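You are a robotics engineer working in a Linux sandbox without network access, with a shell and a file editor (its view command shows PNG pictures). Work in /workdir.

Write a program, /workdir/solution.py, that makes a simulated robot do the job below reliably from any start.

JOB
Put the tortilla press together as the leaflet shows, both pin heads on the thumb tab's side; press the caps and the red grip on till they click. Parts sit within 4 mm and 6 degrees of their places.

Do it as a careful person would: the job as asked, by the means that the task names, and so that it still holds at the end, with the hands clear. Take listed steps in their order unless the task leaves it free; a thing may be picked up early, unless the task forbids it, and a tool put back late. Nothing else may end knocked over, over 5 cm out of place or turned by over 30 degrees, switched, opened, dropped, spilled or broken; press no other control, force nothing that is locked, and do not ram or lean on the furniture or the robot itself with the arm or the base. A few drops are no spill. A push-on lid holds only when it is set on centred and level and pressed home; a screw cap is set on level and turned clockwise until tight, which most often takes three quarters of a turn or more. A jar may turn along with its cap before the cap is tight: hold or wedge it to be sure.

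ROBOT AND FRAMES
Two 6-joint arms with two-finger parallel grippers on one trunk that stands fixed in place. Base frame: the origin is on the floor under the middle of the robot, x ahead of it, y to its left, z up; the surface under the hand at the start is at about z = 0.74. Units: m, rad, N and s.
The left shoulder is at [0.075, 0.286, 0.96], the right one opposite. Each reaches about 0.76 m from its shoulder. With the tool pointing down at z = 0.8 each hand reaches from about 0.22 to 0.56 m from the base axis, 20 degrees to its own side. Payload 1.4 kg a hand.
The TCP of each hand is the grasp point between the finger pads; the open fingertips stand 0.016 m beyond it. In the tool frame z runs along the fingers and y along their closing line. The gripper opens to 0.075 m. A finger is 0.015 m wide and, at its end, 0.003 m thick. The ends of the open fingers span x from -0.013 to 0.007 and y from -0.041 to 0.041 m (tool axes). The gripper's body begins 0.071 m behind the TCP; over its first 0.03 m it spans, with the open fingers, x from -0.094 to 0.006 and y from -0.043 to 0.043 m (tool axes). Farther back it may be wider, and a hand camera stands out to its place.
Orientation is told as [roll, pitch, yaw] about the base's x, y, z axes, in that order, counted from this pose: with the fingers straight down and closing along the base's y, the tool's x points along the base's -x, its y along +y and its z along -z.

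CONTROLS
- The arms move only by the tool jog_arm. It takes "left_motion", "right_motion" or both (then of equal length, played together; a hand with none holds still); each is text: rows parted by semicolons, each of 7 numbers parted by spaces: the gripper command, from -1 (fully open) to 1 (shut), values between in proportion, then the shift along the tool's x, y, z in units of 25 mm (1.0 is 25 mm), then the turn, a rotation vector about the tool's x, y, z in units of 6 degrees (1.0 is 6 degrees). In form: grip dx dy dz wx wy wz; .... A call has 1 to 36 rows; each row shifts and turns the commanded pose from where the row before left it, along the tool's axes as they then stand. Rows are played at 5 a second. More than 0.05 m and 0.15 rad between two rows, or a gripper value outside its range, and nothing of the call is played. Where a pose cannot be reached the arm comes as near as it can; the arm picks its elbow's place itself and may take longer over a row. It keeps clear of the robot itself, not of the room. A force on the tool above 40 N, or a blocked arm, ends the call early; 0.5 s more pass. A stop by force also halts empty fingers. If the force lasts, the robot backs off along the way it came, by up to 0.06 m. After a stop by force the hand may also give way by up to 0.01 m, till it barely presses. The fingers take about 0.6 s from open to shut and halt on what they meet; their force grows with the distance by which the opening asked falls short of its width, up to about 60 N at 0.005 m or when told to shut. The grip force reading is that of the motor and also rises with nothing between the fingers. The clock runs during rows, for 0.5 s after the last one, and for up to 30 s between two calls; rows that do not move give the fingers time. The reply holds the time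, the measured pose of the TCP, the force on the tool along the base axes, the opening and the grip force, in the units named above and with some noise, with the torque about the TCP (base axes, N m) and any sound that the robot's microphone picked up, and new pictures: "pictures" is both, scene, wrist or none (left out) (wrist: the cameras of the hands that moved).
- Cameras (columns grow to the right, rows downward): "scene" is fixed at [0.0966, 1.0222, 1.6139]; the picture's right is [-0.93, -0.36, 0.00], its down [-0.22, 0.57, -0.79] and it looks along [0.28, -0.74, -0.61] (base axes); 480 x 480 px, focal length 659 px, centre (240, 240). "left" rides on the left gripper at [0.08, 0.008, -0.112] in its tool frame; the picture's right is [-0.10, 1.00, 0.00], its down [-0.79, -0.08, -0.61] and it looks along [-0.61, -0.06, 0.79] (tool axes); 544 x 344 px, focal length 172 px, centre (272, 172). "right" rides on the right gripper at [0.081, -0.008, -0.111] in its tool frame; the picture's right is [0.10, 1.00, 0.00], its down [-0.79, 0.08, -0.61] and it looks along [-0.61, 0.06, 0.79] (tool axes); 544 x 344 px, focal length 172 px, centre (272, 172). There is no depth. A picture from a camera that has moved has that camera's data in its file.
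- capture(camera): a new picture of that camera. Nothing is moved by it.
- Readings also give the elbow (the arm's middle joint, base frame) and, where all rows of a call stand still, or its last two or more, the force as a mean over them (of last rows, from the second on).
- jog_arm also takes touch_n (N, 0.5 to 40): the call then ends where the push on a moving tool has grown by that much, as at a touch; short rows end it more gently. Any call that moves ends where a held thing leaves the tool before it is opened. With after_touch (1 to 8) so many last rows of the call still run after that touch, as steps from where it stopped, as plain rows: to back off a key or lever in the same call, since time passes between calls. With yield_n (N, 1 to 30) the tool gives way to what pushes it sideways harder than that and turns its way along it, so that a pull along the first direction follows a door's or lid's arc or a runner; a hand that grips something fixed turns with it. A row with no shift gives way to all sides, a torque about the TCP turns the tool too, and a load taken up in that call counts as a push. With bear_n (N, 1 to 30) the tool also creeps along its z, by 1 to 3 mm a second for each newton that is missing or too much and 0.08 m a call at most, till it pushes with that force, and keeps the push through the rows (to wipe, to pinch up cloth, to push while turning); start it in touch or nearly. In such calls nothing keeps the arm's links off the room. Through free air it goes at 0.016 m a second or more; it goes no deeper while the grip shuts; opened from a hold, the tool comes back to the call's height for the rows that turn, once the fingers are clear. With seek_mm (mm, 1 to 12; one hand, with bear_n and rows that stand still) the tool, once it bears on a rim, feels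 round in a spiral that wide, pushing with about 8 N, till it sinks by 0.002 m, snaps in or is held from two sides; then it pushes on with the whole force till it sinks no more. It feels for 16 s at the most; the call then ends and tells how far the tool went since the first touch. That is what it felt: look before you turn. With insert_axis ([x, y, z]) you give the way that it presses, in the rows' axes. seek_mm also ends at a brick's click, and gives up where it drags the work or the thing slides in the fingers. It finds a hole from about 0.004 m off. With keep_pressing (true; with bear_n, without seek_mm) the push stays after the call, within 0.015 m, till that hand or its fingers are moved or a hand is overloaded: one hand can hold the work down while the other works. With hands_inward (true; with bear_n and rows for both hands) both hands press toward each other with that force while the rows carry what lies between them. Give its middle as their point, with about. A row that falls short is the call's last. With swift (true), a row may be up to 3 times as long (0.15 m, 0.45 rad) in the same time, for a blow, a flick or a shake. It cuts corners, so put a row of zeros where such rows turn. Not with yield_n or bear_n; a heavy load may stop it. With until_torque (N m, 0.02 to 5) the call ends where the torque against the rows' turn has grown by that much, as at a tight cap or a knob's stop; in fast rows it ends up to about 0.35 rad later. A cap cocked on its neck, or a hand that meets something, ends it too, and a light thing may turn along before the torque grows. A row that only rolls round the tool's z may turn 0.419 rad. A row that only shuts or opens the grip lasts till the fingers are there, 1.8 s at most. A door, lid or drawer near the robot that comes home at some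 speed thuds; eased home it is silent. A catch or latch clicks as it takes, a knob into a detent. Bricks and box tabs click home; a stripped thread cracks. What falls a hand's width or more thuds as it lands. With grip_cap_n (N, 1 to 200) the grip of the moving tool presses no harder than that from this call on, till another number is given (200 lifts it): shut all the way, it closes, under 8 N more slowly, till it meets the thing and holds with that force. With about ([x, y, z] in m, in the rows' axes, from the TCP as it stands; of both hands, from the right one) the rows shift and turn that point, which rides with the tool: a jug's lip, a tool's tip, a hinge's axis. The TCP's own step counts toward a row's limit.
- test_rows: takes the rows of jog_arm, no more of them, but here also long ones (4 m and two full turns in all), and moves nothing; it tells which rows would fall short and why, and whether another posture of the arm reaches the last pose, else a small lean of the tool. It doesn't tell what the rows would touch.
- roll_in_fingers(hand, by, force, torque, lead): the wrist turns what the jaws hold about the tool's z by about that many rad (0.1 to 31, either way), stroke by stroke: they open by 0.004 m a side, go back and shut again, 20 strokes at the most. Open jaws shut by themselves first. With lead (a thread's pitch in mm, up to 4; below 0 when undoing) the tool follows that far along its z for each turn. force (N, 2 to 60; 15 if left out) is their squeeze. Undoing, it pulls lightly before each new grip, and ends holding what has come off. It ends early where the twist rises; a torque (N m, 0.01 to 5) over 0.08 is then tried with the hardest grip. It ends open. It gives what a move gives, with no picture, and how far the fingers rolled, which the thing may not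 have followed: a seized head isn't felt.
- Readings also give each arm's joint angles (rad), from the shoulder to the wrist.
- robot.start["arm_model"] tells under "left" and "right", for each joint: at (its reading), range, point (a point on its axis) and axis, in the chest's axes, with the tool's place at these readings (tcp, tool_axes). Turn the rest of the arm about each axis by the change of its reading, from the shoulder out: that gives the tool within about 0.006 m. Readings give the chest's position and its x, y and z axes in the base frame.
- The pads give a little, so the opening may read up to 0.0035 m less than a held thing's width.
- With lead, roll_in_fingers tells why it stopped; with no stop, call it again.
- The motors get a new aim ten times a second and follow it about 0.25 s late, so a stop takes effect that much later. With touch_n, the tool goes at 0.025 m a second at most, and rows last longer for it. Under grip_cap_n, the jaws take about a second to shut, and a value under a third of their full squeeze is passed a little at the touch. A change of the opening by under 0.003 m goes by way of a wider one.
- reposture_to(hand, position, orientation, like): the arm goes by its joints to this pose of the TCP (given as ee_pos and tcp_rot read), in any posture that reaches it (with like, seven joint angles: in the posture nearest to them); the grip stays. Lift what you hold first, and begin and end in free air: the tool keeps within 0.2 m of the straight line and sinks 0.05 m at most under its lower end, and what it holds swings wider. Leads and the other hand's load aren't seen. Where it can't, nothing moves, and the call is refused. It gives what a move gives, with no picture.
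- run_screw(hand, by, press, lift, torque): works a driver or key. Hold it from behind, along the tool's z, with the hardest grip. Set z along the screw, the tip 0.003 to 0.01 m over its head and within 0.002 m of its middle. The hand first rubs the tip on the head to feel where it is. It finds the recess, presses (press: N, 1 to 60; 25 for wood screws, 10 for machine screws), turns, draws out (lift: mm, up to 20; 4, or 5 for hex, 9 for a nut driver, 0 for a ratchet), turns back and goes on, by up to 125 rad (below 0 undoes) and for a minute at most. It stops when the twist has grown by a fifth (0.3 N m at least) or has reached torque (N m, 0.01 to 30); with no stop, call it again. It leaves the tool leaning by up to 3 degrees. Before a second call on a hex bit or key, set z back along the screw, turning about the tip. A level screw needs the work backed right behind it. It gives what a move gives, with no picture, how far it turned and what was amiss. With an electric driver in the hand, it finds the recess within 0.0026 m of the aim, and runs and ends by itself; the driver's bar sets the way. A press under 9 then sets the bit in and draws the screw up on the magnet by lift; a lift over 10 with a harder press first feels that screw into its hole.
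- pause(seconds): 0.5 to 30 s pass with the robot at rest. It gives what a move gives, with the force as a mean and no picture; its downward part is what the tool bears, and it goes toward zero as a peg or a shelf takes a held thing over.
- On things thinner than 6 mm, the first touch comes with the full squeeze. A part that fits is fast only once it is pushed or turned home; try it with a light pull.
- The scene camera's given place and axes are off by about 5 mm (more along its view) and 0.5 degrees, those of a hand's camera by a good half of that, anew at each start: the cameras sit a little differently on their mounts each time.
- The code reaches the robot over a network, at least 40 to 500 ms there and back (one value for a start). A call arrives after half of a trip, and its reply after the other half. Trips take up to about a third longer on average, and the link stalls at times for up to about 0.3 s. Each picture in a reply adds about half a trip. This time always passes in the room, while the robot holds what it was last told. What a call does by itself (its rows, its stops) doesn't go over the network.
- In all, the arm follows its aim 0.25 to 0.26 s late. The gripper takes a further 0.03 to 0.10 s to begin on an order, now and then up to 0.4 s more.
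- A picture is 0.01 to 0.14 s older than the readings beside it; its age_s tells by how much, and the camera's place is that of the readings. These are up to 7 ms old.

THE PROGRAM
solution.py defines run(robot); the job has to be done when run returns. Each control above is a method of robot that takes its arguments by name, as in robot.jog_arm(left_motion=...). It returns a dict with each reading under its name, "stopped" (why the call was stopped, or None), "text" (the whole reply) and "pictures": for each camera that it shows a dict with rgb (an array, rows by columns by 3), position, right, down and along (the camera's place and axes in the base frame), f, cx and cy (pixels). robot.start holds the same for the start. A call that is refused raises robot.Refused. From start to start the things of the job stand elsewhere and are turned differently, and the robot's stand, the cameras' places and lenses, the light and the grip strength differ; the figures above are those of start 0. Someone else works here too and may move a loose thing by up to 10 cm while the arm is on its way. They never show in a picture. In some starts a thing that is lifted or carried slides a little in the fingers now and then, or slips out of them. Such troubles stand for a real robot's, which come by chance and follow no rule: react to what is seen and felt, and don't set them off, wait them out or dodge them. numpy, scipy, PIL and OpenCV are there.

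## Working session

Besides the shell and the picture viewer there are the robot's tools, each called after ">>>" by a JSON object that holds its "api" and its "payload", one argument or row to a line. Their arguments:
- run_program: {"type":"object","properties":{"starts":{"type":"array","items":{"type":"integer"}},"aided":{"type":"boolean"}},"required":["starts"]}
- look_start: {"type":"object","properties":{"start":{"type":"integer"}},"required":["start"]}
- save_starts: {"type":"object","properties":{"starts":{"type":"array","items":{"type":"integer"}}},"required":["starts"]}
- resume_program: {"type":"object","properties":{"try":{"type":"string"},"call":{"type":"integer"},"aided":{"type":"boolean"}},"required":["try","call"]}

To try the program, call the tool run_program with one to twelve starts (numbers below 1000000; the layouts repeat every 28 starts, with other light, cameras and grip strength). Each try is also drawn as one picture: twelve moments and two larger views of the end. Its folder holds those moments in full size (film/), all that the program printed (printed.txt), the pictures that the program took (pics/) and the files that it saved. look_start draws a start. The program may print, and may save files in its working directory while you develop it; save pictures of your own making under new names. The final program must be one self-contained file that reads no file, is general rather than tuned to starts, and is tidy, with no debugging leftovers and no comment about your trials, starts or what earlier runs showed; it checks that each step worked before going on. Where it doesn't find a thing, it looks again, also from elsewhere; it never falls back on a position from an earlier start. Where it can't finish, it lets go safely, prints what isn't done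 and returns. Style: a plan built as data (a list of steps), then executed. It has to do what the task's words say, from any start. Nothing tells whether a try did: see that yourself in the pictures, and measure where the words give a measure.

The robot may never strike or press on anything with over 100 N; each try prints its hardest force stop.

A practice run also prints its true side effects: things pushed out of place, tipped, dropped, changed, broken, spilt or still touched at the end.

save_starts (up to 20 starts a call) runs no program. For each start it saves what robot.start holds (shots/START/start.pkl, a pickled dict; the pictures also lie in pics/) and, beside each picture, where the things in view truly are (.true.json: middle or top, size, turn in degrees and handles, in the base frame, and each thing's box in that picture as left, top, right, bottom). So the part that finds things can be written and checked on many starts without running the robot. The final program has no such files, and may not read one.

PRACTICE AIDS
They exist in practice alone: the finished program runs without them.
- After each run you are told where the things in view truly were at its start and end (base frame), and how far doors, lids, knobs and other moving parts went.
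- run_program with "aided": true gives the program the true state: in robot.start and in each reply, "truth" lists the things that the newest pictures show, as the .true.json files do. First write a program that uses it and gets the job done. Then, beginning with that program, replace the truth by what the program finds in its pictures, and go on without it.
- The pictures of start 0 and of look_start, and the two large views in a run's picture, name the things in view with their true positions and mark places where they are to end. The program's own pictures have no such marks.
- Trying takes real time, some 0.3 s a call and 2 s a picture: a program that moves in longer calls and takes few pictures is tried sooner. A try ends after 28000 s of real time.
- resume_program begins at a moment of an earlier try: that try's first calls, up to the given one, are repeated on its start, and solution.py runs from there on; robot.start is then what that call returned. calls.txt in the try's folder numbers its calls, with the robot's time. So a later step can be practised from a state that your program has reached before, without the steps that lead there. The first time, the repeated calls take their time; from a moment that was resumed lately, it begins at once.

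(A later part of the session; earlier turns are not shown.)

```bash
cd /workdir && cat src/p4_job.py
```

```text
# ---------------------------------------------------------------- the press

THINGS = {"base": "base", "lid": "lid", "lever": "lever", "far pin": "pin", "near pin": "pin",
          "far cap": "cap", "near cap": "cap", "grip": "grip"}

# Heights (mm over the table) of each kind of part on its board.
HEIGHTS = {"base": 0, "lid": 15.5, "lever": 27, "pin": 16.7, "cap": 17, "grip": 19}

# Where each part ends, in the base's frame.
PLACES = {"lid": mm(0.3, 0, 20.1), "lever": mm(PIVOT[0], 0, PIVOT[1]),
          "grip": mm(PIVOT[0] + 140.2, 0, PIVOT[1] - 0.4) @ degrees(z=-90) @ degrees(y=20)}
for end, (hole_x, hole_z) in (("far", HINGE), ("near", PIVOT)):
    PLACES[end + " pin"], PLACES[end + " cap"] = mm(hole_x, -EAR_OUT - 12, hole_z), mm(hole_x, EAR_OUT + 2.3, hole_z)

# How a small part goes on: the sense along its y, its leading point, and how far (mm) before its place it meets.
Way = namedtuple("Way", "sense point depth")
WAYS = {"pin": Way(1, (0, 87 * MM, 0), 75), "cap": Way(-1, (0, 0, 0), 9), "grip": Way(-1, (0, 0, 0), 54.2)}

# A knuckle: the middle of its underside and its hole (in the part's frame), how deep it lies in the fork, at
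# which x it comes down (the lid's has to clear a stop), and from where the right hand watches.
Knuckle = namedtuple("Knuckle", "foot hole depth x view")
KNUCKLES = {"lid": Knuckle(mm(97, 0, 0), mm(97.2, 0, 9.9), 24.6, -2, tool_at(140, -140, 80, 0, -20, 0)),
            "lever": Knuckle(mm(0, 0, -11), mm(), 25.8, 0, tool_at(85, -121, 72, 15, 0, 32))}

Misfit = namedtuple("Misfit", "x y z roll pitch yaw")  # mm and degrees

# From where the left hand watches a part that the right hand puts on.
VIEWS = {"far pin": tool_at(72, 68, 85, 2, -50, 0), "near pin": tool_at(50, -53, 101, 0, -55, -90),
         "grip": tool_at(140, 90, 85, 0, -45, -90)}

# A grasp: the hand, its poses on the level part and the angles by which it may lean round a round part (the
# first in reach are taken), the opening before and with the part (mm), and the part's weight (N).
Grasp = namedtuple("Grasp", "hand poses leans opening width weight")
GRASPS = {
    "base": Grasp("left", [tool_at(-97, 0, 64, 0, pitch, 0) for pitch in (-8, -14, -22, -30)], [0], 75, 61.5, 0),
    "base's lever": Grasp("left", [tool_at(-32, 0, 66, 0, pitch, 0) for pitch in (-12, -25)], [0], 36, 15, 0),
    "lid": Grasp("left", [tool_at(8, 0, 27, 0, pitch, 0) for pitch in (-15, -20, -25)], [0], 36, 15.5, 5.5),
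    "lever": Grasp("left", [tool_at(65, 0, 9.5, 0, pitch, 0) for pitch in (-12, -18)], [0], 36, 15, 1.7),
    "pin": Grasp("right", [tool_at(0, 27, 0, 0, -25, 90) @ mm(z=-10)], [0, 8, 16, 24], 26, 7, 0),
    "cap": Grasp("right", [tool_at(0, 7.5, 0, 0, pitch, 0) @ mm(z=pitch / 16 - 8.8) for pitch in (-20, -28, -36, -44)], [0], 32, 15, 0),
    "cap's sides": Grasp("left", [tool_at(0, 19, 12.5, 0, -33, -90)], [0], 32, 17, 0),
    "grip": Grasp("right", [tool_at(0, 10, 0, 0, -20, 90) @ mm(z=-12.4)], [10, 14, 17, 20, 24, 28, 33], 31, 21, 0),
}

FINGERTIPS = np.array([0, 0, 16 * MM])
ON_PIN_HEAD = tool_at(0, -17, 6, 0, -42, 90)
HAND_OVER = mm(25, 45, 36.4)  # between two ribs of the lid, where a cap cannot roll away
WORK_X, WORK_Y = 0.345, 0.055  # with the base here, and no farther to a side, both hands reach every hole
PARKED = {hand: tool_at(300, 430 * SIDE[hand], 930, 0, -15, 0) for hand in HANDS}
LOOKOUTS = [(460, 220), (440, 60), (300, 150), (420, 380), (290, 350)]  # x, and y to the hand's side

ON_TABLE = spread_of(4, 4, 0.2, 0.05, 0.05, 2)
ON_BOARD = spread_of(3, 3, 0.4, 0.2, 0.2, 4)
ON_LID = spread_of(3, 3, 0.3, 0.1, 0, 4)
ANYHOW = spread_of(3, 3, 5, 3, 3, 4)
IN_FINGERS = spread_of(1.5, 0, 1.5, 0, 2.5, 0)  # in the tool's axes
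ACROSS_FINGERS = spread_of(0, 0.5, 0, 0.25, 0, 0.25)
IN_FORK = spread_of(1.5, 0.8, 0.5, 0.4, 0.4, 1.2)
ON_AXIS = spread_of(0.3, 1.5, 0.3, 0.4, 0, 0.4)


def other(hand):
    return HANDS[hand == "left"]


def short_of(name, way):
    """A small part's pose in the base's frame, so many mm before its place."""
    return PLACES[name] @ mm(y=-WAYS[THINGS[name]].sense * way)


class Job(Rig):
    """The steps of the job. Each one begins from whatever state an earlier attempt has left."""

    def __init__(self, robot):
        super().__init__(robot, THINGS)
        self.done, self.berth = set(), 0
        self.ways_out, self.last_places, self.taken_from = {}, {}, {}

    # ---- what is known

    def on_base(self, T):
        return self.world.pose("base") @ T

    def holder(self, name):
        return next((hand for hand, hold in self.held.items() if hold.name == name), None)

    def is_on_base(self, name):
        return self.world.frames[name].known and self.world.frames[name].parent == "base"

    def is_on_lid(self, name):
        """Whether a cap lies where one hand leaves it for the other."""
        return THINGS[name] == "cap" and norm(self.world.pose(name, "base")[:3, 3] - HAND_OVER[:3, 3]) < 0.04

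    def holds_cap_by_sides(self, hand):
        """Held so, a cap may tilt in the fingers without that showing."""
        return hand == "left" and THINGS[self.held[hand].name] == "cap"

    def carrying(self, name, T):
        """The pose of the hand that holds a part at a pose in the base's frame."""
        return self.on_base(T) @ inv(self.world.pose(name, self.holder(name)))

    def way_left(self, name):
        """How many mm a small part still has to go."""
        return -WAYS[THINGS[name]].sense * (inv(PLACES[name]) @ self.world.pose(name, "base"))[1, 3] / MM

    def misfit(self, name):
        """How a knuckle's hole lies off its place in the fork."""
        hole = KNUCKLES[name].hole
        return Misfit(*twist_of(inv(PLACES[name] @ hole) @ self.world.pose(name, "base") @ hole) / np.repeat([MM, DEG], 3))

    def base_astray(self):
        """How far (mm) the base is from where both hands reach all of it; a degree counts as 2.6 mm."""
        T = self.world.pose("base")
        return norm([T[0, 3] - WORK_X, max(0, abs(T[1, 3]) - WORK_Y), 0.15 * heading(T)]) / MM

    def check_base(self):
        if self.base_astray() > 45:
            self.done.discard("base")
            raise Trouble("the base has been moved")

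    # ---- finding

    def forget(self, name):
        frame = self.world.frames[name]
        self.last_places[name] = self.world.pose(name), frame.freedom, "base" if frame.parent == "base" else None
        frame.known = False

    def picture_from_above(self, hand):
        picture = self.picture(hand)
        if self.arms[hand].gap > 0.07:
            self.calibrate(picture)
        self.world.fit([picture], THINGS)
        return picture

    def search(self, picture, name):
        """Looks for a part where it was last, then on the boards and the table, then on the base."""
        world, kind, last = self.world, THINGS[name], self.last_places.get(name)
        if last and world.confirm(picture, name, *last):
            return
        yaws = np.array([-1, 1]) * (180 if kind == "pin" else 84) * DEG + (heading(last[0]) if last else 0)
        guesses = [(0, ON_TABLE)] if kind == "base" else [(0, ON_BOARD)] * (not last) + [(-4, ANYHOW), (16, ANYHOW)]
        for rise, spread in guesses:
            if not world.knows(name):
                world.find(picture, name, TABLE + (HEIGHTS[kind] + rise) * MM, yaws, spread)

    def locate(self, name):
        """Looks for a part whose place is not known, from one lookout after the other."""
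        near = self.last_places[name][0] if name in self.last_places else mm(520, 200 * SIDE[GRASPS[THINGS[name]].hand])
        near = apply(near, self.world.frames[name].shape.middle) / MM
        lookouts = [(hand, tool_at(x, y * SIDE[hand], 960, 0, -10, 0)) for x, y in LOOKOUTS for hand in HANDS]
        lookouts += [(hand, tool_at(max(290, near[0] - 30), near[1] + y, 915, 0, -10, 0)) for y in (50, -50) for hand in HANDS
                     if SIDE[hand] * (near[1] + y) > -50]
        lookouts.sort(key=lambda item: norm(item[1][:2, 3] - near[:2] * MM + [0.03, 0]) + (item[0] in self.held))
        for hand, lookout in lookouts:
            if not self.world.knows(name) and self.can_stand(hand, lookout, 45):
                self.park(other(hand))
                self.travel(hand, lookout)
                if hand not in self.held:
                    self.open_to(hand, 75)
                self.search(self.picture_from_above(hand), name)
        if not self.world.knows(name):
            raise Trouble(f"the {name} is not to be found")

    def survey(self):
        """Finds the parts as they are laid out. The pin that lies nearer goes first, as it is in the way."""
        world, (x, y) = self.world, LOOKOUTS[0]
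        for hand in sorted(HANDS, key=lambda hand: -SIDE[hand] * world.pose(hand)[1, 3]):
            self.reposture(hand, tool_at(x, y * SIDE[hand], 960, 0, -10, 0))
        for hand in HANDS:
            picture = self.picture_from_above(hand)
            for name, kind in THINGS.items():
                if not world.knows(name) and (name == "base" or GRASPS[kind].hand == hand):
                    world.find(picture, name, TABLE + HEIGHTS[kind] * MM, (-30 * DEG, 30 * DEG),
                               ON_TABLE if kind == "base" else ON_BOARD)
        if world.knows("near pin") and world.middle("near pin")[0] < world.middle("far pin")[0]:
            world.frames["near pin"], world.frames["far pin"] = world.frames["far pin"], world.frames["near pin"]

    # ---- taking and leaving

    def park(self, hand):
        if self.miss(hand, PARKED[hand]) > 60:
            self.travel(hand, PARKED[hand])
            if hand not in self.held:
                self.reposture(hand, PARKED[hand])

    def watch_from(self, hand, view, *names):
        """Brings a hand that has nothing else to do to where its camera sees the work on the base."""
        self.open_to(hand, 0)
        self.travel(hand, self.on_base(mm(y=SIDE[hand] * self.berth) @ view))
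        self.look([hand], "base", *names)
        self.check_base()

    def grasp(self, name, grasp):
        """Shuts the fingers on a part where it lies."""
        hand, world = grasp.hand, self.world
        self.locate(name)
        for bend, hold, lean in product((55, 42), grasp.poses, [degrees(y=-angle) for angle in grasp.leans]):
            if all(self.can_stand(hand, mm(z=z) @ world.pose(name) @ lean @ hold, bend) for z in (0, 70)):
                break
        else:
            self.forget(name)
            raise Trouble(f"the {name} is out of reach")

        def target(height):
            return lambda: mm(z=height) @ world.pose(name) @ lean @ hold

        def look():
            self.look([hand], *([name, "base"] if self.is_on_lid(name) else [name]))

        self.travel(hand, target(70)())
        self.open_to(hand, grasp.opening)
        world.loosen(name, world.frames[name].freedom)
        look()
        self.steer(hand, target(35 if name == "base" else 24), look, 3.5, rounds=2)
        if self.steer(hand, target(0), look, 3 if name == "base" else 1.7, step=6, rounds=2) > 6:
            raise Trouble(f"the fingers do not get round the {name}")
        before = world.pose(hand)
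        self.open_to(hand, 0)
        before = between(before, world.pose(hand), 0.5)
        if abs(self.arms[hand].gap / MM - grasp.width) > 3.5:
            self.open_to(hand, grasp.opening)
            raise Trouble(f"the {name} is not between the fingers")
        if not self.is_on_base(name):
            self.taken_from[name] = world.pose(name) @ lean
        # The flat fingers centre the part and turn it into their plane; within that plane it stays as it lay.
        in_hand = twist(twist_of(inv(before) @ target(0)()) * [1, 0, 1, 0, 1, 0]) @ inv(hold)
        at_pads = adjoint(inv(in_hand) @ mm(z=10))
        at_pads[4] *= THINGS[name] not in WAYS
        world.put(name, world.pose(hand) @ in_hand, at_pads @ IN_FINGERS, hand)
        world.loosen(name, at_pads @ ACROSS_FINGERS)
        self.held[hand] = Hold(name, self.arms[hand].gap, in_hand)
        self.relax(hand)

    def bear(self, hand, weight):
        """Lets a relaxed hand take up so much (N) of the weight of what it holds."""
        arm = self.arms[hand]
        arm.weight, arm.weight_point = weight, apply(inv(self.world.pose(hand)), self.world.middle(self.held[hand].name))
        self.lean(hand, weight * UP, arm.weight_point)

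    def pick(self, name, grasp):
        """Takes a part up, unless it is in that hand already."""
        hand, world = grasp.hand, self.world
        if self.holder(name) == hand:
            return
        self.grasp(name, grasp)
        if grasp.weight:
            self.bear(hand, grasp.weight)
        self.glide(hand, mm(z=60) @ world.pose(hand), step=8)
        world.loosen(name, 0.6 * world.frames[name].freedom)
        self.look([hand], name)

    def release(self, name, T, spread, parent=None):
        """Lets go of a part, which is taken to lie at this pose from then on."""
        hand = self.holder(name)
        self.relax(hand)
        gap = self.held.pop(hand).gap
        self.world.put(name, T, spread, parent)
        self.open_to(hand, min(75, max(34, gap / MM + 19)))

    def put_back(self, hand):
        """Lays what a hand holds down where it was taken from; the base stays where it stands."""
        world, name = self.world, self.held[hand].name
        if name == "base":
            T = world.pose(name)
            self.release(name, shift(z=TABLE - T[2, 3]) @ levelled(T), ON_TABLE)
            world.loosen(name, 1.5 * ON_TABLE)
            world.loosen(hand, World.HAND_SPREAD)
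        else:
            place, spread = (self.on_base(HAND_OVER), ON_LID) if self.holds_cap_by_sides(hand) else (self.taken_from[name], ANYHOW)
            self.park(other(hand))
            goal = place @ inv(world.pose(name, hand))
            self.travel(hand, mm(z=30) @ goal)
            self.glide(hand, mm(z=-2) @ goal, step=4)
            self.trim(hand, mm(z=-2) @ goal, 3, nudges=3)
            self.release(name, levelled(place), spread)
        self.withdraw(hand)

    def withdraw(self, hand):
        """Takes a hand back along the way that it came in, and up."""
        if hand in self.ways_out:
            out = shift(*self.ways_out.pop(hand)) @ self.world.pose(hand)
            for push in (2, 7):
                if self.miss(hand, out) > 10:
                    self.glide(hand, out, step=6, push=push)
        self.rise(hand)

    def bring(self, name, T, look, tolerance, point=(0, 0, 0), **options):
        """Steers a held part to a pose in the base's frame, minding this point of it most."""
        hand = self.holder(name)
        return self.steer(hand, lambda: self.carrying(name, T), look, tolerance,
                          apply(self.world.pose(name, hand), point), **options)

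    def feed_part(self, name, end, enough, hands):
        """Lines a held small part up before its hole or shaft, and slides it on till `end` mm are left."""
        hand, way, world = self.holder(name), WAYS[THINGS[name]], self.world

        def look():
            self.look(hands, name, "base")

        def look_in_touch():
            world.loosen(name, 0.15 * world.frames[name].freedom)
            world.loosen("base", 0.1 * ON_TABLE)
            look()

        def line(left):
            return self.carrying(name, short_of(name, left))

        world.loosen(name, 0.6 * world.frames[name].freedom)
        look()
        self.bring(name, short_of(name, way.depth + 11), look, 1.8, way.point, step=6, rounds=2)
        self.ways_out[hand] = (self.on_base(short_of(name, way.depth + 18)) - self.on_base(short_of(name, end)))[:3, 3]
        point = apply(world.pose(name, hand), way.point)
        self.enter(hand, line, point, way.depth, look_in_touch)
        if self.way_left(name) < way.depth - 3:
            self.feed(hand, line, point, end, look_in_touch)
        if self.way_left(name) > enough:
            raise Stuck(name, self.way_left(name))

    def press_on(self, name, hands, against=None):
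        """Slides a cap or the grip on and presses ever harder till it clicks; the other hand may press back as hard.

        Where no click is heard, a light pull tells whether the part is fast.
        """
        hand, clicks = self.holder(name), self.clicks
        axis = self.on_base(PLACES[name])[:3, 1] * WAYS[THINGS[name]].sense
        self.feed_part(name, 2.5, 6 if against else 10, hands)
        for _ in range(12):
            if self.clicks > clicks or max(arm.stretch() for arm in self.arms.values()) > 85:
                break
            if against:
                self.lean(against, -1.5 * axis, FINGERTIPS)
            self.lean(hand, 1.5 * axis, self.world.pose(name, hand)[:3, 3])
        self.relax(*HANDS if against else [hand])
        if self.clicks == clicks:
            self.glide(hand, shift(*-0.01 * axis) @ self.world.pose(hand), step=3, push=2)
            self.world.loosen("base", ON_TABLE)
            self.look(hands, name, "base")
            if self.way_left(name) > 1.5:
                raise Trouble(f"the {name} does not click")
        self.release(name, self.on_base(PLACES[name]), ON_AXIS, "base")

    def check_place(self, name, hands):
        self.look(hands, name, "base")
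        if self.way_left(name) > 3:
            raise Stuck(name, self.way_left(name))

    # ---- the steps

    def drag(self, name, goal):
        """Slides the base towards a goal with the hand on its side, as far as that hand may go."""
        world, start = self.world, self.world.pose(name)
        hand = "left" if start[1, 3] > 0 else "right"
        if hand in self.held:
            self.put_back(hand)
        self.park(other(hand))
        self.grasp(name, GRASPS["base's lever" if self.is_on_base("near pin") else name]._replace(hand=hand))
        self.look([hand], name)
        ends = [between(start, goal, share) @ inv(world.pose(name, hand)) for share in np.arange(1, 0, -0.1)]
        end = next((T for T in ends if self.can_stand(hand, T, 40)), ends[-1])
        for _ in range(4):
            self.glide(hand, end, step=10, push=10)
            if self.miss(hand, end, world.pose(name, hand)[:3, 3]) < 10:
                break
        self.put_back(hand)
        self.look([hand], name)

    def draw_base(self, name):
        """Brings the base to where both hands reach all of it, but not right up to a board."""
        self.locate(name)
        y = self.world.pose(name)[1, 3]
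        goal = shift(WORK_X, np.clip(np.clip(0, y - 0.04, y + 0.04), -WORK_Y, WORK_Y), TABLE)
        for _ in range(4):
            if self.base_astray() < 30:
                return
            self.drag(name, goal)
        raise Trouble("the base has not come along")

    def enter_fork(self, name):
        """Brings the knuckle of the lid or the lever down between the cheeks of its fork."""
        knuckle, world = KNUCKLES[name], self.world

        def place(x, y, z, roll=0):
            return PLACES[name] @ knuckle.foot @ mm(x, y, knuckle.depth + z) @ degrees(x=roll) @ inv(knuckle.foot)

        def look():
            self.look(HANDS, name, "base")

        self.travel("left", self.carrying(name, place(12, 0, 42)))
        world.loosen(name, 0.6 * world.frames[name].freedom)
        look()
        self.check_base()
        self.bring(name, place(10, -3, 34, -5), look, 4.5, rounds=1)
        # The knuckle has under a millimetre to spare: rolled, one corner enters first and slides to the fork's cheek.
        self.bring(name, place(2, -5, 12, -10), look, 1.7, knuckle.hole[:3, 3], step=6)
        for way in ((1, -5, -2.6, -10), (0.5, 2, -3.6, -10), (0, 1, -13, 0)):
            self.glide("left", self.carrying(name, place(*way)), step=3)
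            look()
        if self.misfit(name).z > knuckle.depth - 6:
            raise Trouble(f"the {name}'s knuckle rests on the fork")

    def line_up(self, name):
        """Lowers a knuckle in its fork till the part rests, and slides it till the holes are in line."""
        knuckle, world = KNUCKLES[name], self.world

        def look():
            world.catch_up()
            world.assume((adjoint(inv(knuckle.hole)) @ world.relative_sway(name, "base"))[1], self.misfit(name).y * MM, 0.6 * MM)
            self.look(HANDS, name, "base")
            return self.misfit(name)

        def place(x, y, z, roll=0.0, pitch=0.0):
            return self.carrying(name, PLACES[name] @ knuckle.hole @ mm(x, y, z) @ degrees(roll, pitch) @ inv(knuckle.hole))

        off, point = self.misfit(name), apply(world.pose(name, "left"), knuckle.hole[:3, 3])
        for _ in range(3):
            if off.z < 3:
                break
            if off.x > knuckle.x + 2:
                self.trim("left", place(knuckle.x, 0, max(off.z, 9)), 1.2, point)
            self.glide("left", place(knuckle.x, 0, -3), step=2.5)
            off = look()
        self.relax("left")
        self.bear("left", 0.7 * GRASPS[name].weight)
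        for k in range(8):
            off = look()
            if off.z > 3 or abs(off.x) < 0.6 + 0.05 * k and abs(off.yaw) < 0.5 + 0.05 * k:
                break
            self.trim("left", place(0, off.y, off.z, off.roll, off.pitch), 0.4, point, nudges=3)

    def seat(self, name):
        """Lays the lid or the lever down with its knuckle in its fork and the holes in line."""
        knuckle, world, grasp = KNUCKLES[name], self.world, GRASPS[name]
        self.locate(name)
        if self.is_on_base(name) and self.misfit(name).z < 3 and abs(self.misfit(name).y) < 4:
            self.grasp(name, grasp)
        else:
            self.pick(name, grasp)
        self.watch_from("right", knuckle.view)
        if norm(self.misfit(name)[:3]) > 12:
            self.enter_fork(name)
        self.line_up(name)
        self.release(name, world.pose(name), IN_FORK, "base")
        self.withdraw("left")
        self.look(HANDS, name, "base")
        off = self.misfit(name)
        if abs(off.x) > 1.8 or abs(off.z) > 2.5 or abs(off.yaw) > 1.2:
            raise Trouble(f"the {name}'s hole is not in line with the fork's")

    def push_pin(self, pin, in_sight):
        """Pushes a pin home with the right hand's fingertips, which stay on its head."""
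        world = self.world

        def line(way):
            return self.on_base(short_of(pin, way)) @ ON_PIN_HEAD

        def look():
            self.look(HANDS, *[pin] * in_sight, "base")

        def look_in_touch():
            ahead = (inv(line(0)) @ world.pose("right"))[:3, 3] @ ON_PIN_HEAD[1, :3] / MM
            world.put(pin, self.on_base(short_of(pin, max(0, min(self.way_left(pin), -ahead)))), ON_AXIS, "base")
            world.loosen("base", 0.2 * ON_TABLE)
            look()

        self.ways_out["right"] = -0.02 * self.on_base(PLACES[pin])[:3, 1]
        self.steer("right", lambda: line(self.way_left(pin) + 6), look, 1.6, FINGERTIPS, rounds=2)
        self.feed("right", line, FINGERTIPS, -0.5, look_in_touch)
        if self.way_left(pin) > 2.5:
            raise Stuck(pin, self.way_left(pin))

    def face_pin(self, pin):
        """Brings the right hand's nearly shut fingers behind a pin's head."""
        self.open_to("right", 4)
        self.travel("right", mm(z=30) @ self.on_base(short_of(pin, self.way_left(pin) + 25)) @ ON_PIN_HEAD)
        self.world.loosen(pin, ON_AXIS)
        self.look(["right"], pin, "base")
        self.glide("right", self.on_base(short_of(pin, self.way_left(pin) + 10)) @ ON_PIN_HEAD, step=8)
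        self.look(["right"], "base")

    def fit_pin(self, pin, hinged):
        """Slides a pin half way in by its shaft, then pushes it home by its head."""
        self.locate(pin)
        if not self.is_on_base(pin):
            self.pick(pin, GRASPS["pin"])
        self.watch_from("left", VIEWS[pin], hinged)
        if self.holder(pin):
            self.travel("right", self.carrying(pin, mm(z=20) @ short_of(pin, 92)))
            try:
                self.feed_part(pin, 37, 54, HANDS)
            except Stuck as stuck:
                if stuck.way < WAYS["pin"].depth - 5:  # through the fork's cheek, but not into the knuckle
                    self.done.discard(hinged)
                raise
            self.release(pin, self.on_base(short_of(pin, self.way_left(pin))), ON_AXIS, "base")
            self.ways_out.pop("right")
            self.glide("right", self.on_base(short_of(pin, self.way_left(pin) + 14)) @ ON_PIN_HEAD, step=8)
            self.look(HANDS, pin, "base")
            self.open_to("right", 4)
        else:
            self.face_pin(pin)
        self.push_pin(pin, in_sight=True)
        self.relax("right")
        self.withdraw("right")

    def hand_over(self, cap):
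        """The right hand lays a cap on the lid, where the left hand reaches it."""
        def look():
            self.look(["right"], cap, "base")

        def place(z):
            return mm(z=z) @ HAND_OVER @ degrees(x=5)

        self.park("left")
        self.pick(cap, GRASPS["cap"])
        self.travel("right", self.carrying(cap, place(50)))
        look()
        self.check_base()
        self.bring(cap, place(12), look, 2.5, rounds=2)
        self.bring(cap, place(-0.5), look, 3, step=3, rounds=1)
        T = self.world.pose(cap, "base")
        self.release(cap, self.on_base(levelled(shift(z=HAND_OVER[2, 3] - T[2, 3]) @ T)), ON_LID)
        self.withdraw("right")
        look()

    def fit_cap(self, cap, pin):
        """The left hand presses a cap on while the right hand backs the pin's head."""
        self.locate(cap)
        if not self.is_on_base(cap):
            if self.holder(cap) != "left":
                if self.holder(cap) or not self.is_on_lid(cap):
                    self.hand_over(cap)
                self.park("right")
                self.pick(cap, GRASPS["cap's sides"])
            self.travel("left", self.carrying(cap, mm(z=20) @ short_of(cap, 38)))
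            self.look(["left"], cap, "base")
            self.check_base()
            self.face_pin(pin)
            self.push_pin(pin, in_sight=False)
            self.lean("right", 2 * self.on_base(PLACES[pin])[:3, 1], FINGERTIPS)
            self.press_on(cap, ["left"], against="right")
            for hand in HANDS:
                self.withdraw(hand)
        self.check_place(cap, ["left"])

    def fit_grip(self, grip):
        """Pushes the red grip on to the lever's round end."""
        self.locate(grip)
        if not self.is_on_base(grip):
            self.park("left")
            self.pick(grip, GRASPS[grip])
            self.watch_from("left", VIEWS[grip], "lever")
            self.travel("right", self.carrying(grip, mm(z=25) @ short_of(grip, 72)))
            self.press_on(grip, HANDS)
            self.ways_out.pop("right")
            self.withdraw("right")
        self.check_place(grip, HANDS)

    def clear_hands(self):
        for hand in HANDS:
            self.park(hand)

    # ---- when something went wrong

    def free_hands(self):
        """Brings both hands out into free air."""
        if self.holder("base"):
            self.put_back(self.holder("base"))
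        self.relax(*self.ways_out)
        for hand in HANDS:
            self.withdraw(hand)

    def recover(self, trouble, start_anew):
        """Frees the hands, puts back what has to be taken anew, and looks for what was lost from sight."""
        if isinstance(trouble, Slipped):
            gap = self.held.pop(trouble.hand).gap
            self.forget(trouble.name)
            self.open_to(trouble.hand, gap / MM)
            self.relax(trouble.hand)
        if isinstance(trouble, NotSeen) and not self.holder(trouble.name):
            self.forget(trouble.name)
        if isinstance(trouble, Crowded):
            hand, self.berth = other(trouble.hand), self.berth + 12
            self.glide(hand, mm(y=30 * SIDE[hand]) @ self.world.pose(hand))
        self.free_hands()
        for hand in list(self.held):
            if start_anew or isinstance(trouble, Askew) or self.holds_cap_by_sides(hand):
                self.put_back(hand)
        for name in THINGS:
            if name in self.done and not self.world.frames[name].known:
                self.locate(name)
                if not self.is_on_base(name):
                    self.done.discard(name)

    def give_up(self, trouble):
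        self.done.clear()
        self.recover(trouble, start_anew=True)
        self.clear_hands()
```

```bash
cd /workdir && cat src/p2_vision.py
```

```text
# ---------------------------------------------------------------- pictures

class Picture:
    """One camera picture with the edge and colour maps that the fits read."""

    def __init__(self, camera, data):
        self.camera, self.rgb, self.f = camera, data["rgb"], data["f"]
        self.centre = np.array([data["cx"], data["cy"]]) - 0.5
        self.size = np.array(self.rgb.shape[1::-1])
        axes = Rotation.from_matrix(np.c_[data["right"], data["down"], data["along"]]).as_matrix()
        self.given_pose = pose(data["position"], axes)
        self.smooth = cv2.GaussianBlur(self.rgb.astype(np.float32), (0, 0), 0.5)
        self.maps = {}

    def project(self, points):
        return points[..., :2] / np.maximum(points[..., 2:], 1e-3) * self.f + self.centre

    def shows(self, points):
        at = self.project(points)
        return (points[..., 2] > 0.02) & (at > 3).all(-1) & (at < self.size - 4).all(-1)

    def cell(self, at):
        """Row and column of the pixels nearest to these places."""
        at = np.clip(np.rint(at).astype(int), 0, self.size - 1)
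        return at[..., 1], at[..., 0]

    def edgelets(self, points, spans):
        """Place, normal and length in the picture of short edge pieces given in the camera's frame."""
        at = self.project(points)
        run = self.project(points + spans) - at
        length = norm(run) + 1e-9
        return at, np.c_[-run[:, 1], run[:, 0]] / length[:, None], np.minimum(length, 5)

    def edge_map(self, spread):
        """For each of twelve directions, how near (within `spread` pixels) an edge of it lies."""
        if not self.maps.get(0):
            log = cv2.GaussianBlur(np.log(self.smooth + 20), (0, 0), 0.7)
            gx, gy = cv2.Sobel(log, -1, 1, 0, scale=1 / 8), cv2.Sobel(log, -1, 0, 1, scale=1 / 8)
            a, b = (gx * gx - gy * gy).mean(2), 2 * (gx * gy).mean(2)
            angle, steep = 0.5 * np.arctan2(b, a), np.sqrt(np.hypot(a, b))
            X, Y = np.meshgrid(*(np.arange(n, dtype=np.float32) for n in self.size))
            near = {k: cv2.remap(steep, X + k * np.cos(angle), Y + k * np.sin(angle), cv2.INTER_LINEAR) for k in (-2, -1, 1, 2)}
            peak = (steep - np.minimum(near[2], near[-2])).clip(0) * (steep >= np.maximum(near[1], near[-1]))
            edge = peak ** 2 / (peak ** 2 + 0.012 ** 2)
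            self.maps[0] = [(edge * np.exp(-(np.sin(angle - k * np.pi / 12) / 0.27) ** 2)).astype(np.float32) for k in range(12)]
        if spread not in self.maps:
            disc = cv2.getStructuringElement(cv2.MORPH_ELLIPSE, (2 * spread + 1,) * 2)
            self.maps[spread] = np.array([cv2.GaussianBlur(cv2.dilate(m, disc), (0, 0), 0.8 * spread) for m in self.maps[0]])
        return self.maps[spread]

    def edge_score(self, at, normals, spread):
        direction = np.rint(np.arctan2(normals[:, 1], normals[:, 0]) * 12 / np.pi).astype(int) % 12
        return self.edge_map(spread)[(direction, *self.cell(at))].mean(-1)

    def colour_map(self, colour):
        if colour not in self.maps:
            pixels = self.smooth[::4, ::4].reshape(-1, 3) + 1
            pale = pixels[(pixels.min(1) > 0.55 * pixels.max(1)) & (pixels.sum(1) > np.median(pixels.sum(1)))]
            white = np.median(pale, 0) if len(pale) > 50 else np.full(3, 190.0)
            r, g, b = np.moveaxis((self.smooth + 2) / white, 2, 0)
            yellow = cv2.GaussianBlur((2 * g - r - b) / (r + g + b + 0.3), (0, 0), 0.8).clip(0, 0.25)
            around = cv2.medianBlur((1000 * yellow).astype(np.uint8), 51).clip(25, 70) / 1000
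            shares = {"red": (g < 0.55 * r) & (b > 0.7 * g) & (r > 0.25), "black": (r < 0.42) & (g < 0.42) & (b > 0.65 * r),
                      "brass": ((yellow - around - 0.015) / 0.04).clip(0, 1)}
            self.maps.update({name: cv2.dilate(share.astype(np.float32), np.ones((3, 3))) for name, share in shares.items()})
        return self.maps[colour]

    def nearest_edges(self, at, normals, tolerance):
        """How far along its normal each place lies from the likeliest edge, and how clear that edge is."""
        s = np.arange(-3 * tolerance - 1.5, 3 * tolerance + 1.6, 0.5)
        profile = 0
        for k in (-1, 0, 1):
            q = (at + k * normals[:, ::-1] * [1, -1])[:, None] + normals[:, None] * s[:, None]
            profile = profile + cv2.remap(self.smooth, q.astype(np.float32), None, cv2.INTER_CUBIC,
                                          borderMode=cv2.BORDER_REPLICATE) / 3
        steep = np.sqrt((((profile[:, 2:] - profile[:, :-2]) / (profile.mean(1, keepdims=True) + 20)) ** 2).mean(2))
        a, b, c = steep[:, :-2], steep[:, 1:-1], steep[:, 2:]
        is_peak = (b > a) & (b >= c)
        offset = np.where(is_peak, s[2:-2] + 0.25 * (a - c) / np.minimum(a - 2 * b + c, -1e-9), 0)
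        clear = is_peak * b ** 2 / (b ** 2 + 0.02 ** 2)
        merit = clear * (b / steep.max(1, keepdims=True).clip(1e-6)) ** 0.7 * np.exp(-0.5 * (offset / (1.5 * tolerance)) ** 2)
        best = np.arange(len(at)), merit.argmax(1)
        return offset[best], clear[best]

    def motion(self, A, points):
        """How the pictures of a thing's points move with a twist of the thing; A is its pose in the camera."""
        seen = apply(A, points)
        rate = np.zeros((len(points), 2, 3))
        rate[:, 0, 0] = rate[:, 1, 1] = 1
        rate[:, :, 2] = -seen[:, :2] / seen[:, 2:]
        rate = (rate * (self.f / seen[:, 2])[:, None, None]) @ A[:3, :3]
        return np.concatenate([rate, np.cross(points[:, None], rate)], 2)

    def edge_equations(self, A, points, spans, tolerance):
        """Normal equations for the twist that lays a thing's edges on the picture's, and the share that matches."""
        seen = apply(A, points)
        at, normals, length = self.edgelets(seen, spans @ A[:3, :3].T)
        blur = np.hypot(0.75, 0.35 * MM * self.f / seen[:, 2].clip(0.04))
        offset, clear = self.nearest_edges(at, normals, tolerance * np.median(blur) / 0.8)
        J = np.einsum("ni,nij->nj", normals, self.motion(A, points))
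        weight = 0.3 * length * clear / blur ** 2 / (1 + (offset / (blur * tolerance)) ** 2) ** 2
        match = np.average(clear * np.exp(-0.5 * (offset / blur) ** 2), weights=length)
        return J.T @ (J * weight[:, None]), J.T @ (weight * offset), match


def nominal_mount(hand):
    vector = {"left": [-0.4965, -0.5476, 1.602], "right": [-0.5334, -0.484, 1.4157]}[hand]
    return pose([0.08, 0.008 * SIDE[hand], -0.1113], turn(vector))


def true_mount(picture, gap):
    """The camera's pose in the tool's frame, from the outline of the fingers; None if it does not show."""
    points, spans = [], []
    for outline in (FINGER_BACK, FINGER_FRONT):
        for side in (-1, 1):
            P = finger_points(outline, side, gap)
            for a, b in zip(P, P[1:]):
                points += [a + (b - a) * t for t in (0.1, 0.3, 0.5, 0.7, 0.9)]
                spans += [(b - a) / 5] * 5
    points, spans, nominal = np.array(points), np.array(spans), inv(nominal_mount(picture.camera))
    at, normals, _ = picture.edgelets(apply(nominal, points), spans @ nominal[:3, :3].T)
    grid = np.stack(np.meshgrid(*[np.arange(-8, 9) * MM] * 3), -1).reshape(-1, 3)
    score = picture.edge_score(at + np.einsum("nij,gj->gni", picture.motion(nominal, points)[:, :, :3], grid), normals, 1)
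    x = np.r_[grid[np.argmax(score - (norm(grid) / 0.03) ** 2)], 0, 0, 0]
    prior = np.diag(1 / np.array([3 * MM] * 3 + [0.2 * DEG] * 3) ** 2)
    for tolerance in (1.5, 1, 1, 1):
        H, b, match = picture.edge_equations(nominal @ twist(x), points, spans, tolerance)
        x += np.linalg.solve(H + prior, b - prior @ x)
    return inv(nominal @ twist(x)) if match > 0.7 else None


# ---------------------------------------------------------------- what is known of the world

def spread_of(x, y, z, roll, pitch, yaw):
    """The root of a pose's covariance, from deviations in mm and degrees."""
    return np.diag([x * MM, y * MM, z * MM, roll * DEG, pitch * DEG, yaw * DEG])


def fading(A, B):
    """The share of a hand's own pose error that stays the same from one pose to another."""
    way = twist_of(inv(A) @ B)
    return np.exp(-(norm(way[:3]) / 0.35) ** 2 - (norm(way[3:]) / 1.2) ** 2)


class Frame:
    """A pose, given in its parent's frame, with six places in the filter's state for its error."""

    def __init__(self, index, shape=None):
        self.slot, self.shape = slice(6 * index, 6 * index + 6), shape
        self.local, self.parent, self.known, self.freedom = np.eye(4), None, False, np.zeros((6, 6))


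class World:
    """A Kalman filter over the poses of the things, the hands and the joints' offsets."""

    FIT_SPREAD = spread_of(0.15, 0.15, 0.15, 0.1, 0.1, 0.1)
    HAND_SPREAD = spread_of(4, 4, 4, 0.9, 0.9, 0.9)
    GOOD_MATCH = 0.45

    def __init__(self, things):
        names = [*HANDS, *(hand + " joints" for hand in HANDS), *things]
        self.frames = {name: Frame(i, SHAPES[things[name]] if name in things else None) for i, name in enumerate(names)}
        self.things = list(things)
        self.x, self.P = np.zeros(6 * len(names)), np.zeros((6 * len(names),) * 2)
        self.mount = {hand: nominal_mount(hand) for hand in HANDS}
        self.joint_map, self.gripper, self.last_seen, self.usual = {}, {}, {}, {}
        self.rng = np.random.default_rng(0)
        for hand in HANDS:
            self.loosen(hand, self.HAND_SPREAD)
            self.loosen(hand + " joints", np.diag([0.7, 2, 3, 3.5, 1.5, 1.7]) * DEG)

    def loosen(self, name, spread):
        slot = self.frames[name].slot
        self.P[slot, slot] += spread @ spread.T

    def put(self, name, T, spread, parent=None):
        """Sets a thing's pose (given in the room) anew; the spread also tells how it may move there later."""
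        frame = self.frames[name]
        frame.local, frame.parent, frame.known = inv(self.pose(parent)) @ T if parent else T, parent, True
        self.x[frame.slot] = self.P[frame.slot] = self.P[:, frame.slot] = 0
        frame.freedom = spread
        self.loosen(name, spread)

    def knows(self, name):
        frame = self.frames[name]
        return frame.known and (frame.parent not in self.things or self.knows(frame.parent))

    def middle(self, name):
        return apply(self.pose(name), self.frames[name].shape.middle)

    def hand_moved(self, hand, reading, joint_map, gap):
        self.frames[hand].local, self.joint_map[hand], self.gripper[hand] = reading, joint_map, hand_solids(gap)
        self.last_seen.setdefault(hand, reading)

    def catch_up(self):
        """The part of a hand's error that joint offsets do not explain fades with the way that it has gone."""
        for hand in HANDS:
            frame, before = self.frames[hand], self.last_seen[hand]
            keep, play = fading(before, frame.local), min(1.0, norm(before[:3, 3] - frame.local[:3, 3]) / 0.001)
            self.x[frame.slot] *= keep
            self.P[frame.slot] *= keep
            self.P[:, frame.slot] *= keep
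            self.loosen(hand, self.HAND_SPREAD * np.sqrt(1 - keep ** 2 + 0.15 * play ** 2))
            self.last_seen[hand] = frame.local

    def error(self, name):
        frame = self.frames[name]
        if name not in HANDS:
            return self.x[frame.slot]
        offsets = self.x[self.frames[name + " joints"].slot]
        return self.x[frame.slot] * fading(self.last_seen[name], frame.local) + self.joint_map[name] @ offsets

    def pose(self, name, within=None):
        frame = self.frames[name]
        T = frame.local @ twist(self.error(name))
        T = self.pose(frame.parent) @ T if frame.parent else T
        return inv(self.pose(within)) @ T if within else T

    def camera(self, hand):
        return self.pose(hand) @ self.mount[hand]

    def sway(self, name):
        """How a frame's pose moves with the state, as a twist in the room's axes."""
        frame, A = self.frames[name], adjoint(self.pose(name))
        J = self.sway(frame.parent) if frame.parent else np.zeros((6, len(self.x)))
        J[:, frame.slot] += A
        if name in HANDS:
            J[:, self.frames[name + " joints"].slot] += A @ self.joint_map[name]
        return J

    def relative_sway(self, name, other):
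        return adjoint(inv(self.pose(name))) @ (self.sway(name) - self.sway(other))

    def assume(self, rate, error, deviation):
        """Takes as measured that a figure, which moves with the state at this rate, is zero."""
        gain = self.P @ rate / (rate @ self.P @ rate + deviation ** 2)
        self.x, self.P = self.x - gain * error, self.P - np.outer(gain, rate @ self.P)

    def trust_position(self, hand):
        """The joints' offsets turn a hand by degrees, but leave its TCP near to where it is read."""
        for row in self.joint_map[hand][:3]:
            rate = np.zeros(len(self.x))
            rate[self.frames[hand + " joints"].slot] = row
            self.assume(rate, rate @ self.x, 7 * MM)

    def solids(self):
        hands = [(hand, self.gripper[hand]) for hand in HANDS]
        return hands + [(name, self.frames[name].shape.solids) for name in self.things if self.knows(name)]

    def unhidden(self, picture, name, points, inner=False):
        """Which of a thing's points nothing known hides from the camera; the thing itself does not hide inner ones."""
        camera, T = self.camera(picture.camera), self.pose(name)
        i = np.flatnonzero(picture.shows(apply(inv(camera) @ T, points)))
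        for other, solids in self.solids():
            if not (inner and other == name):
                into = inv(self.pose(other))
                i = i[~hidden_by(solids, apply(into, camera[:3, 3]), apply(into @ T, points[i]))]
        return i

    def in_view(self, picture, name):
        """The edge points of a thing that the camera sees, and their spans."""
        shape = self.frames[name].shape
        i = shape.edges_facing(apply(inv(self.pose(name)), self.camera(picture.camera)[:3, 3]))
        i = i[self.unhidden(picture, name, shape.points[i])]
        return shape.points[i], shape.spans[i]

    def _views(self, picture, names):
        """For each thing of which enough is in view: its edge points, their spans and their length in pixels."""
        views = {}
        for name in names:
            points, spans = self.in_view(picture, name)
            A = inv(self.camera(picture.camera)) @ self.pose(name)
            length = picture.edgelets(apply(A, points), spans @ A[:3, :3].T)[2]
            if length.sum() > 16:
                views[name] = points, spans, length
        return views

    def _rough_fit(self, picture, names, prior_state):
        """Searches the few directions of the state that move the edges most, from coarse to fine."""
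        views = self._views(picture, names)
        if not views:
            return
        values, vectors = np.linalg.eigh(self.P)
        root = vectors * np.sqrt(values.clip(0))
        share = min(1.0, 220 / sum(len(points) for points, _, _ in views.values()))
        parts = []
        for name, (points, spans, length) in views.items():
            i = self.rng.choice(len(points), max(6, int(share * len(points))), p=length / length.sum())
            A = inv(self.camera(picture.camera)) @ self.pose(name)
            parts.append((*picture.edgelets(apply(A, points[i]), spans[i] @ A[:3, :3].T)[:2],
                          picture.motion(A, points[i]) @ self.relative_sway(name, picture.camera)))
        at, normals, motion = map(np.concatenate, zip(*parts))
        _, size, modes = np.linalg.svd((motion @ root).reshape(2 * len(at), -1) / np.sqrt(len(at)), full_matrices=False)
        if size[0] < 0.8:
            return
        size, modes = size[:8].clip(1e-3), root @ modes[:8].T
        at, motion = at + motion @ (prior_state - self.x), (motion @ modes).reshape(2 * len(at), -1)
        tries = self.rng.normal(size=(3000 if size[0] > 4 else 600, len(size))) * 1.2
        for spread in [s for s in (8, 8, 5, 5, 3, 3, 2, 2, 1, 1, 1) if s <= max(1, 0.6 * size[0])]:
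            score = picture.edge_score(at + (tries @ motion.T).reshape(len(tries), -1, 2), normals, spread)
            best = tries[np.argsort(0.004 * (tries ** 2).sum(1) - score)[:50]]
            a, b, c = best[self.rng.integers(0, 50, (3, 800))]
            tries = np.r_[best, a + 0.5 * (b - c) + self.rng.normal(size=a.shape) * np.minimum(0.4 * spread / size, 0.3)]
        self.x = prior_state + modes @ best[0]

    def _fine_fit(self, pictures, names, prior_state, tolerances):
        """The iterated Kalman update; gives the matching share of each thing's edges in each picture, and the covariance."""
        views, matches, gain = [], {}, self.P
        for k, tolerance in enumerate(tolerances):
            if k in (0, 2):
                views = [(picture, *view) for picture in pictures for view in self._views(picture, names[picture]).items()]
            information, pull, matches = np.zeros_like(self.P), np.zeros_like(self.x), {}
            for picture, name, (points, spans, _) in views:
                A = inv(self.camera(picture.camera)) @ self.pose(name)
                H, b, matches[picture, name] = picture.edge_equations(A, points, spans, tolerance)
                J = self.relative_sway(name, picture.camera)
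                soften = J.T @ np.linalg.inv(np.eye(6) + H @ self.FIT_SPREAD ** 2)
                information += soften @ H @ J
                pull += soften @ b
            gain = np.linalg.solve(np.eye(len(self.x)) + self.P @ information, self.P)
            self.x = prior_state + gain @ (pull + information @ (self.x - prior_state))
        return matches, (gain + gain.T) / 2

    def _fit_one(self, picture, names):
        """Updates the state from those of the things that match a picture; gives the match of each in view."""
        prior_state, result = self.x.copy(), {}
        while names:
            for _ in range(2):
                self._rough_fit(picture, names, prior_state)
            matches, P = self._fine_fit([picture], {picture: names}, prior_state, (2, 1.4, 1, 1))
            result.update(matches)
            if matches and min(matches.values()) >= self.GOOD_MATCH:
                self.P = P
                break
            self.x = prior_state.copy()
            names = [key[1] for key in matches if key != min(matches, key=matches.get)]
        return result

    def fit(self, pictures, names):
        """Fits things to pictures that were taken together, one after the other and then all at once."""
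        self.catch_up()
        prior_state, prior_spread, result = self.x.copy(), self.P.copy(), {}
        for picture in pictures:
            result.update(self._fit_one(picture, [name for name in names if self.knows(name)]))
        if len(pictures) > 1:
            good = {picture: [name for name in names if result.get((picture, name), 0) >= self.GOOD_MATCH] for picture in pictures}
            self.P = prior_spread
            matches, self.P = self._fine_fit(pictures, good, prior_state, (1.2, 1))
            result.update(matches)
        return result

    def company(self, wanted):
        """These things, the parts that are on them, and the loose things that lie near those of them that are loose."""
        loose = [name for name in self.things if self.frames[name].parent is None and name != "base"]
        return [name for name in self.things if name in wanted or self.frames[name].parent in wanted or name in loose
                and any(norm(self.middle(name) - self.middle(other)) < 0.13 for other in wanted if other in loose)]

    def observe(self, pictures, wanted):
        """Fits things, if need be on the guess that they have moved; gives those that should show but do not."""
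        self.catch_up()
        before, best = (self.x.copy(), self.P.copy()), None
        expected = {name for picture in pictures for name, view in self._views(picture, wanted).items() if view[2].sum() > 30}
        for doubt, order in ((0, 1), (1.5, -1), (4, 1)):
            self.x, self.P = before[0].copy(), before[1].copy()
            for name in wanted:
                self.loosen(name, doubt * self.frames[name].freedom)
            fitted = {(picture, name): match * min(1, self.colour_share(picture, name) / 0.3)
                      for (picture, name), match in self.fit(pictures[::order], self.company(wanted)).items()}
            matches = {key: match for key, match in fitted.items() if key[1] in wanted}
            merit = sum(match for match in matches.values() if match >= self.GOOD_MATCH)
            if best is None or merit > best[0] + 0.06:
                best = merit, matches, fitted, self.x, self.P
            if all(match > min(self.usual.get((picture.camera, name), 0.8) - 0.04, 0.8) for (picture, name), match in best[1].items()):
                break
            if doubt and all(match >= self.frames[name].shape.sure for (_, name), match in best[1].items()):
                break
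        _, matches, fitted, self.x, self.P = best
        self.usual.update({(picture.camera, name): match for (picture, name), match in matches.items()})
        shown = {name for (_, name), match in fitted.items() if match > np.clip(self.frames[name].shape.sure - 0.1, self.GOOD_MATCH, 0.55)}
        shown |= {self.frames[name].parent for name in shown if not self.frames[name].shape.colour}
        return [name for name in wanted if name in expected - shown]

    def confirm(self, picture, name, T, spread, parent):
        """Tells whether a thing shows near a guessed pose; if so, it is known there from now on."""
        self.catch_up()
        frame, before = self.frames[name], (self.x.copy(), self.P.copy())
        self.put(name, T, spread, parent)
        self.usual.pop((picture.camera, name), None)
        self.observe([picture], [name])
        frame.known = self.usual.get((picture.camera, name), 0) > frame.shape.sure
        if not frame.known:
            self.x, self.P = before
        return frame.known

    def _is_free(self, name, middles):
        """For places of a thing's middle, whether no other thing of its kind is known to lie there."""
        shape, free = self.frames[name].shape, np.ones(len(middles), bool)
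        for other in self.things:
            if other != name and self.knows(other) and self.frames[other].shape is shape:
                free &= norm(middles[:, None] - apply(self.pose(other), shape.probes)).min(1) > 0.016
        return free

    def _candidates(self, picture, name, height, yaws):
        """The poses lying level below the camera whose edges and colour match the picture best."""
        shape, camera = self.frames[name].shape, self.camera(picture.camera)
        into, tile, radius, found = inv(camera), 0.1, 0.23 if shape.colour else 0.3, []
        for corner in np.stack(np.meshgrid(*[np.arange(-4, 5) * tile] * 2), -1).reshape(-1, 2):
            middle = np.r_[camera[:2, 3] + corner, height]
            if norm(corner - [0.1, 0]) > radius:
                continue
            steps = np.arange(-tile / 2, tile / 2, 3 * MM if shape.colour else 4 * MM)
            grid = np.stack(np.meshgrid(steps, steps, [0.0]), -1).reshape(-1, 3)
            grid = grid[picture.shows(apply(into, middle + grid))]
            for hand in HANDS:
                back = inv(self.pose(hand))
                grid = grid[~hidden_by(self.gripper[hand], apply(back, camera[:3, 3]), apply(back, middle + grid))]
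            for yaw in np.arange(*yaws, min(8 * DEG, 0.01 / shape.length)):
                T = shift(*middle) @ spin(z=yaw)
                A, offsets, bonus = into @ T, grid, 0
                if shape.colour:
                    probes = apply(A, shape.probes) + (grid @ into[:3, :3].T)[:, None]
                    bonus = picture.colour_map(shape.colour)[picture.cell(picture.project(probes))].mean(1)
                    likely = (bonus > 0.4) & self._is_free(name, grid + apply(T, shape.middle))
                    offsets, bonus = grid[likely], bonus[likely]
                if len(offsets) == 0:
                    continue
                eye = inv(A)[:3, 3]
                i = self.rng.permutation(shape.edges_facing(eye))[:200]
                i = i[~hidden_by(shape.solids, eye, shape.points[i])]
                points = apply(A, shape.points[i])
                normals = picture.edgelets(points, shape.spans[i] @ A[:3, :3].T)[1]
                at = picture.project(points + (offsets @ into[:3, :3].T)[:, None])
                score = picture.edge_score(at, normals, 2) + 0.5 * bonus
                found.append((score.max(), shift(*offsets[score.argmax()]) @ T))
        return [T for _, T in sorted(found, key=lambda item: -item[0])]

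    def colour_share(self, picture, name):
        """The share of what is in view of a thing that has its colour."""
        shape, A = self.frames[name].shape, inv(self.camera(picture.camera)) @ self.pose(name)
        probes = shape.probes[self.unhidden(picture, name, shape.probes, inner=True)] if shape.colour else []
        if len(probes) == 0:
            return 1.0
        return picture.colour_map(shape.colour)[picture.cell(picture.project(apply(A, probes)))].mean()

    def _put_as_seen(self, picture, name, T, spread):
        """Sets a thing's pose so that its place in the picture is known, but not its place in the room."""
        self.put(name, T, spread + spread_of(60, 60, 0, 0, 0, 15))
        motion = picture.motion(inv(self.camera(picture.camera)) @ T, self.frames[name].shape.points[::7]).reshape(-1, 6)
        J = self.relative_sway(name, picture.camera)
        information = J.T @ (motion.T @ motion / len(motion) / 2 ** 2) @ J
        self.P = np.linalg.solve(np.eye(len(self.x)) + self.P @ information, self.P)

    def find(self, picture, name, height, yaws, spread):
        """Searches a picture for a thing that lies at this height, turned between two yaws; tells whether it was found."""
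        self.catch_up()
        frame, before, tried, results = self.frames[name], (self.x.copy(), self.P.copy()), [], []
        for T in self._candidates(picture, name, height, yaws):
            if any(norm(twist_of(inv(T) @ other) * [1, 1, 1, 0, 0, 0.05]) < 0.02 for other in tried):
                continue
            tried.append(T)
            self._put_as_seen(picture, name, T, spread)
            match, T_fitted = self.fit([picture], [name]).get((picture, name), 0), self.pose(name)
            whole = len(self.in_view(picture, name)[0]) / len(frame.shape.edges_facing(
                apply(inv(T_fitted), self.camera(picture.camera)[:3, 3])))
            match *= min(1, whole / 0.5) * min(1, self.colour_share(picture, name) / 0.7)
            results.append((match * self._is_free(name, apply(T_fitted, [frame.shape.middle]))[0], T, self.x, self.P))
            self.x, self.P = before[0].copy(), before[1].copy()
            if len(tried) == 5:
                break
        match, *state = max(results, key=lambda result: result[0], default=[0])
        frame.known, frame.freedom = match > frame.shape.sure, spread
        if frame.known:
            frame.local, self.x, self.P = state
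            self.loosen(name, 0.5 * spread)
        return frame.known
```

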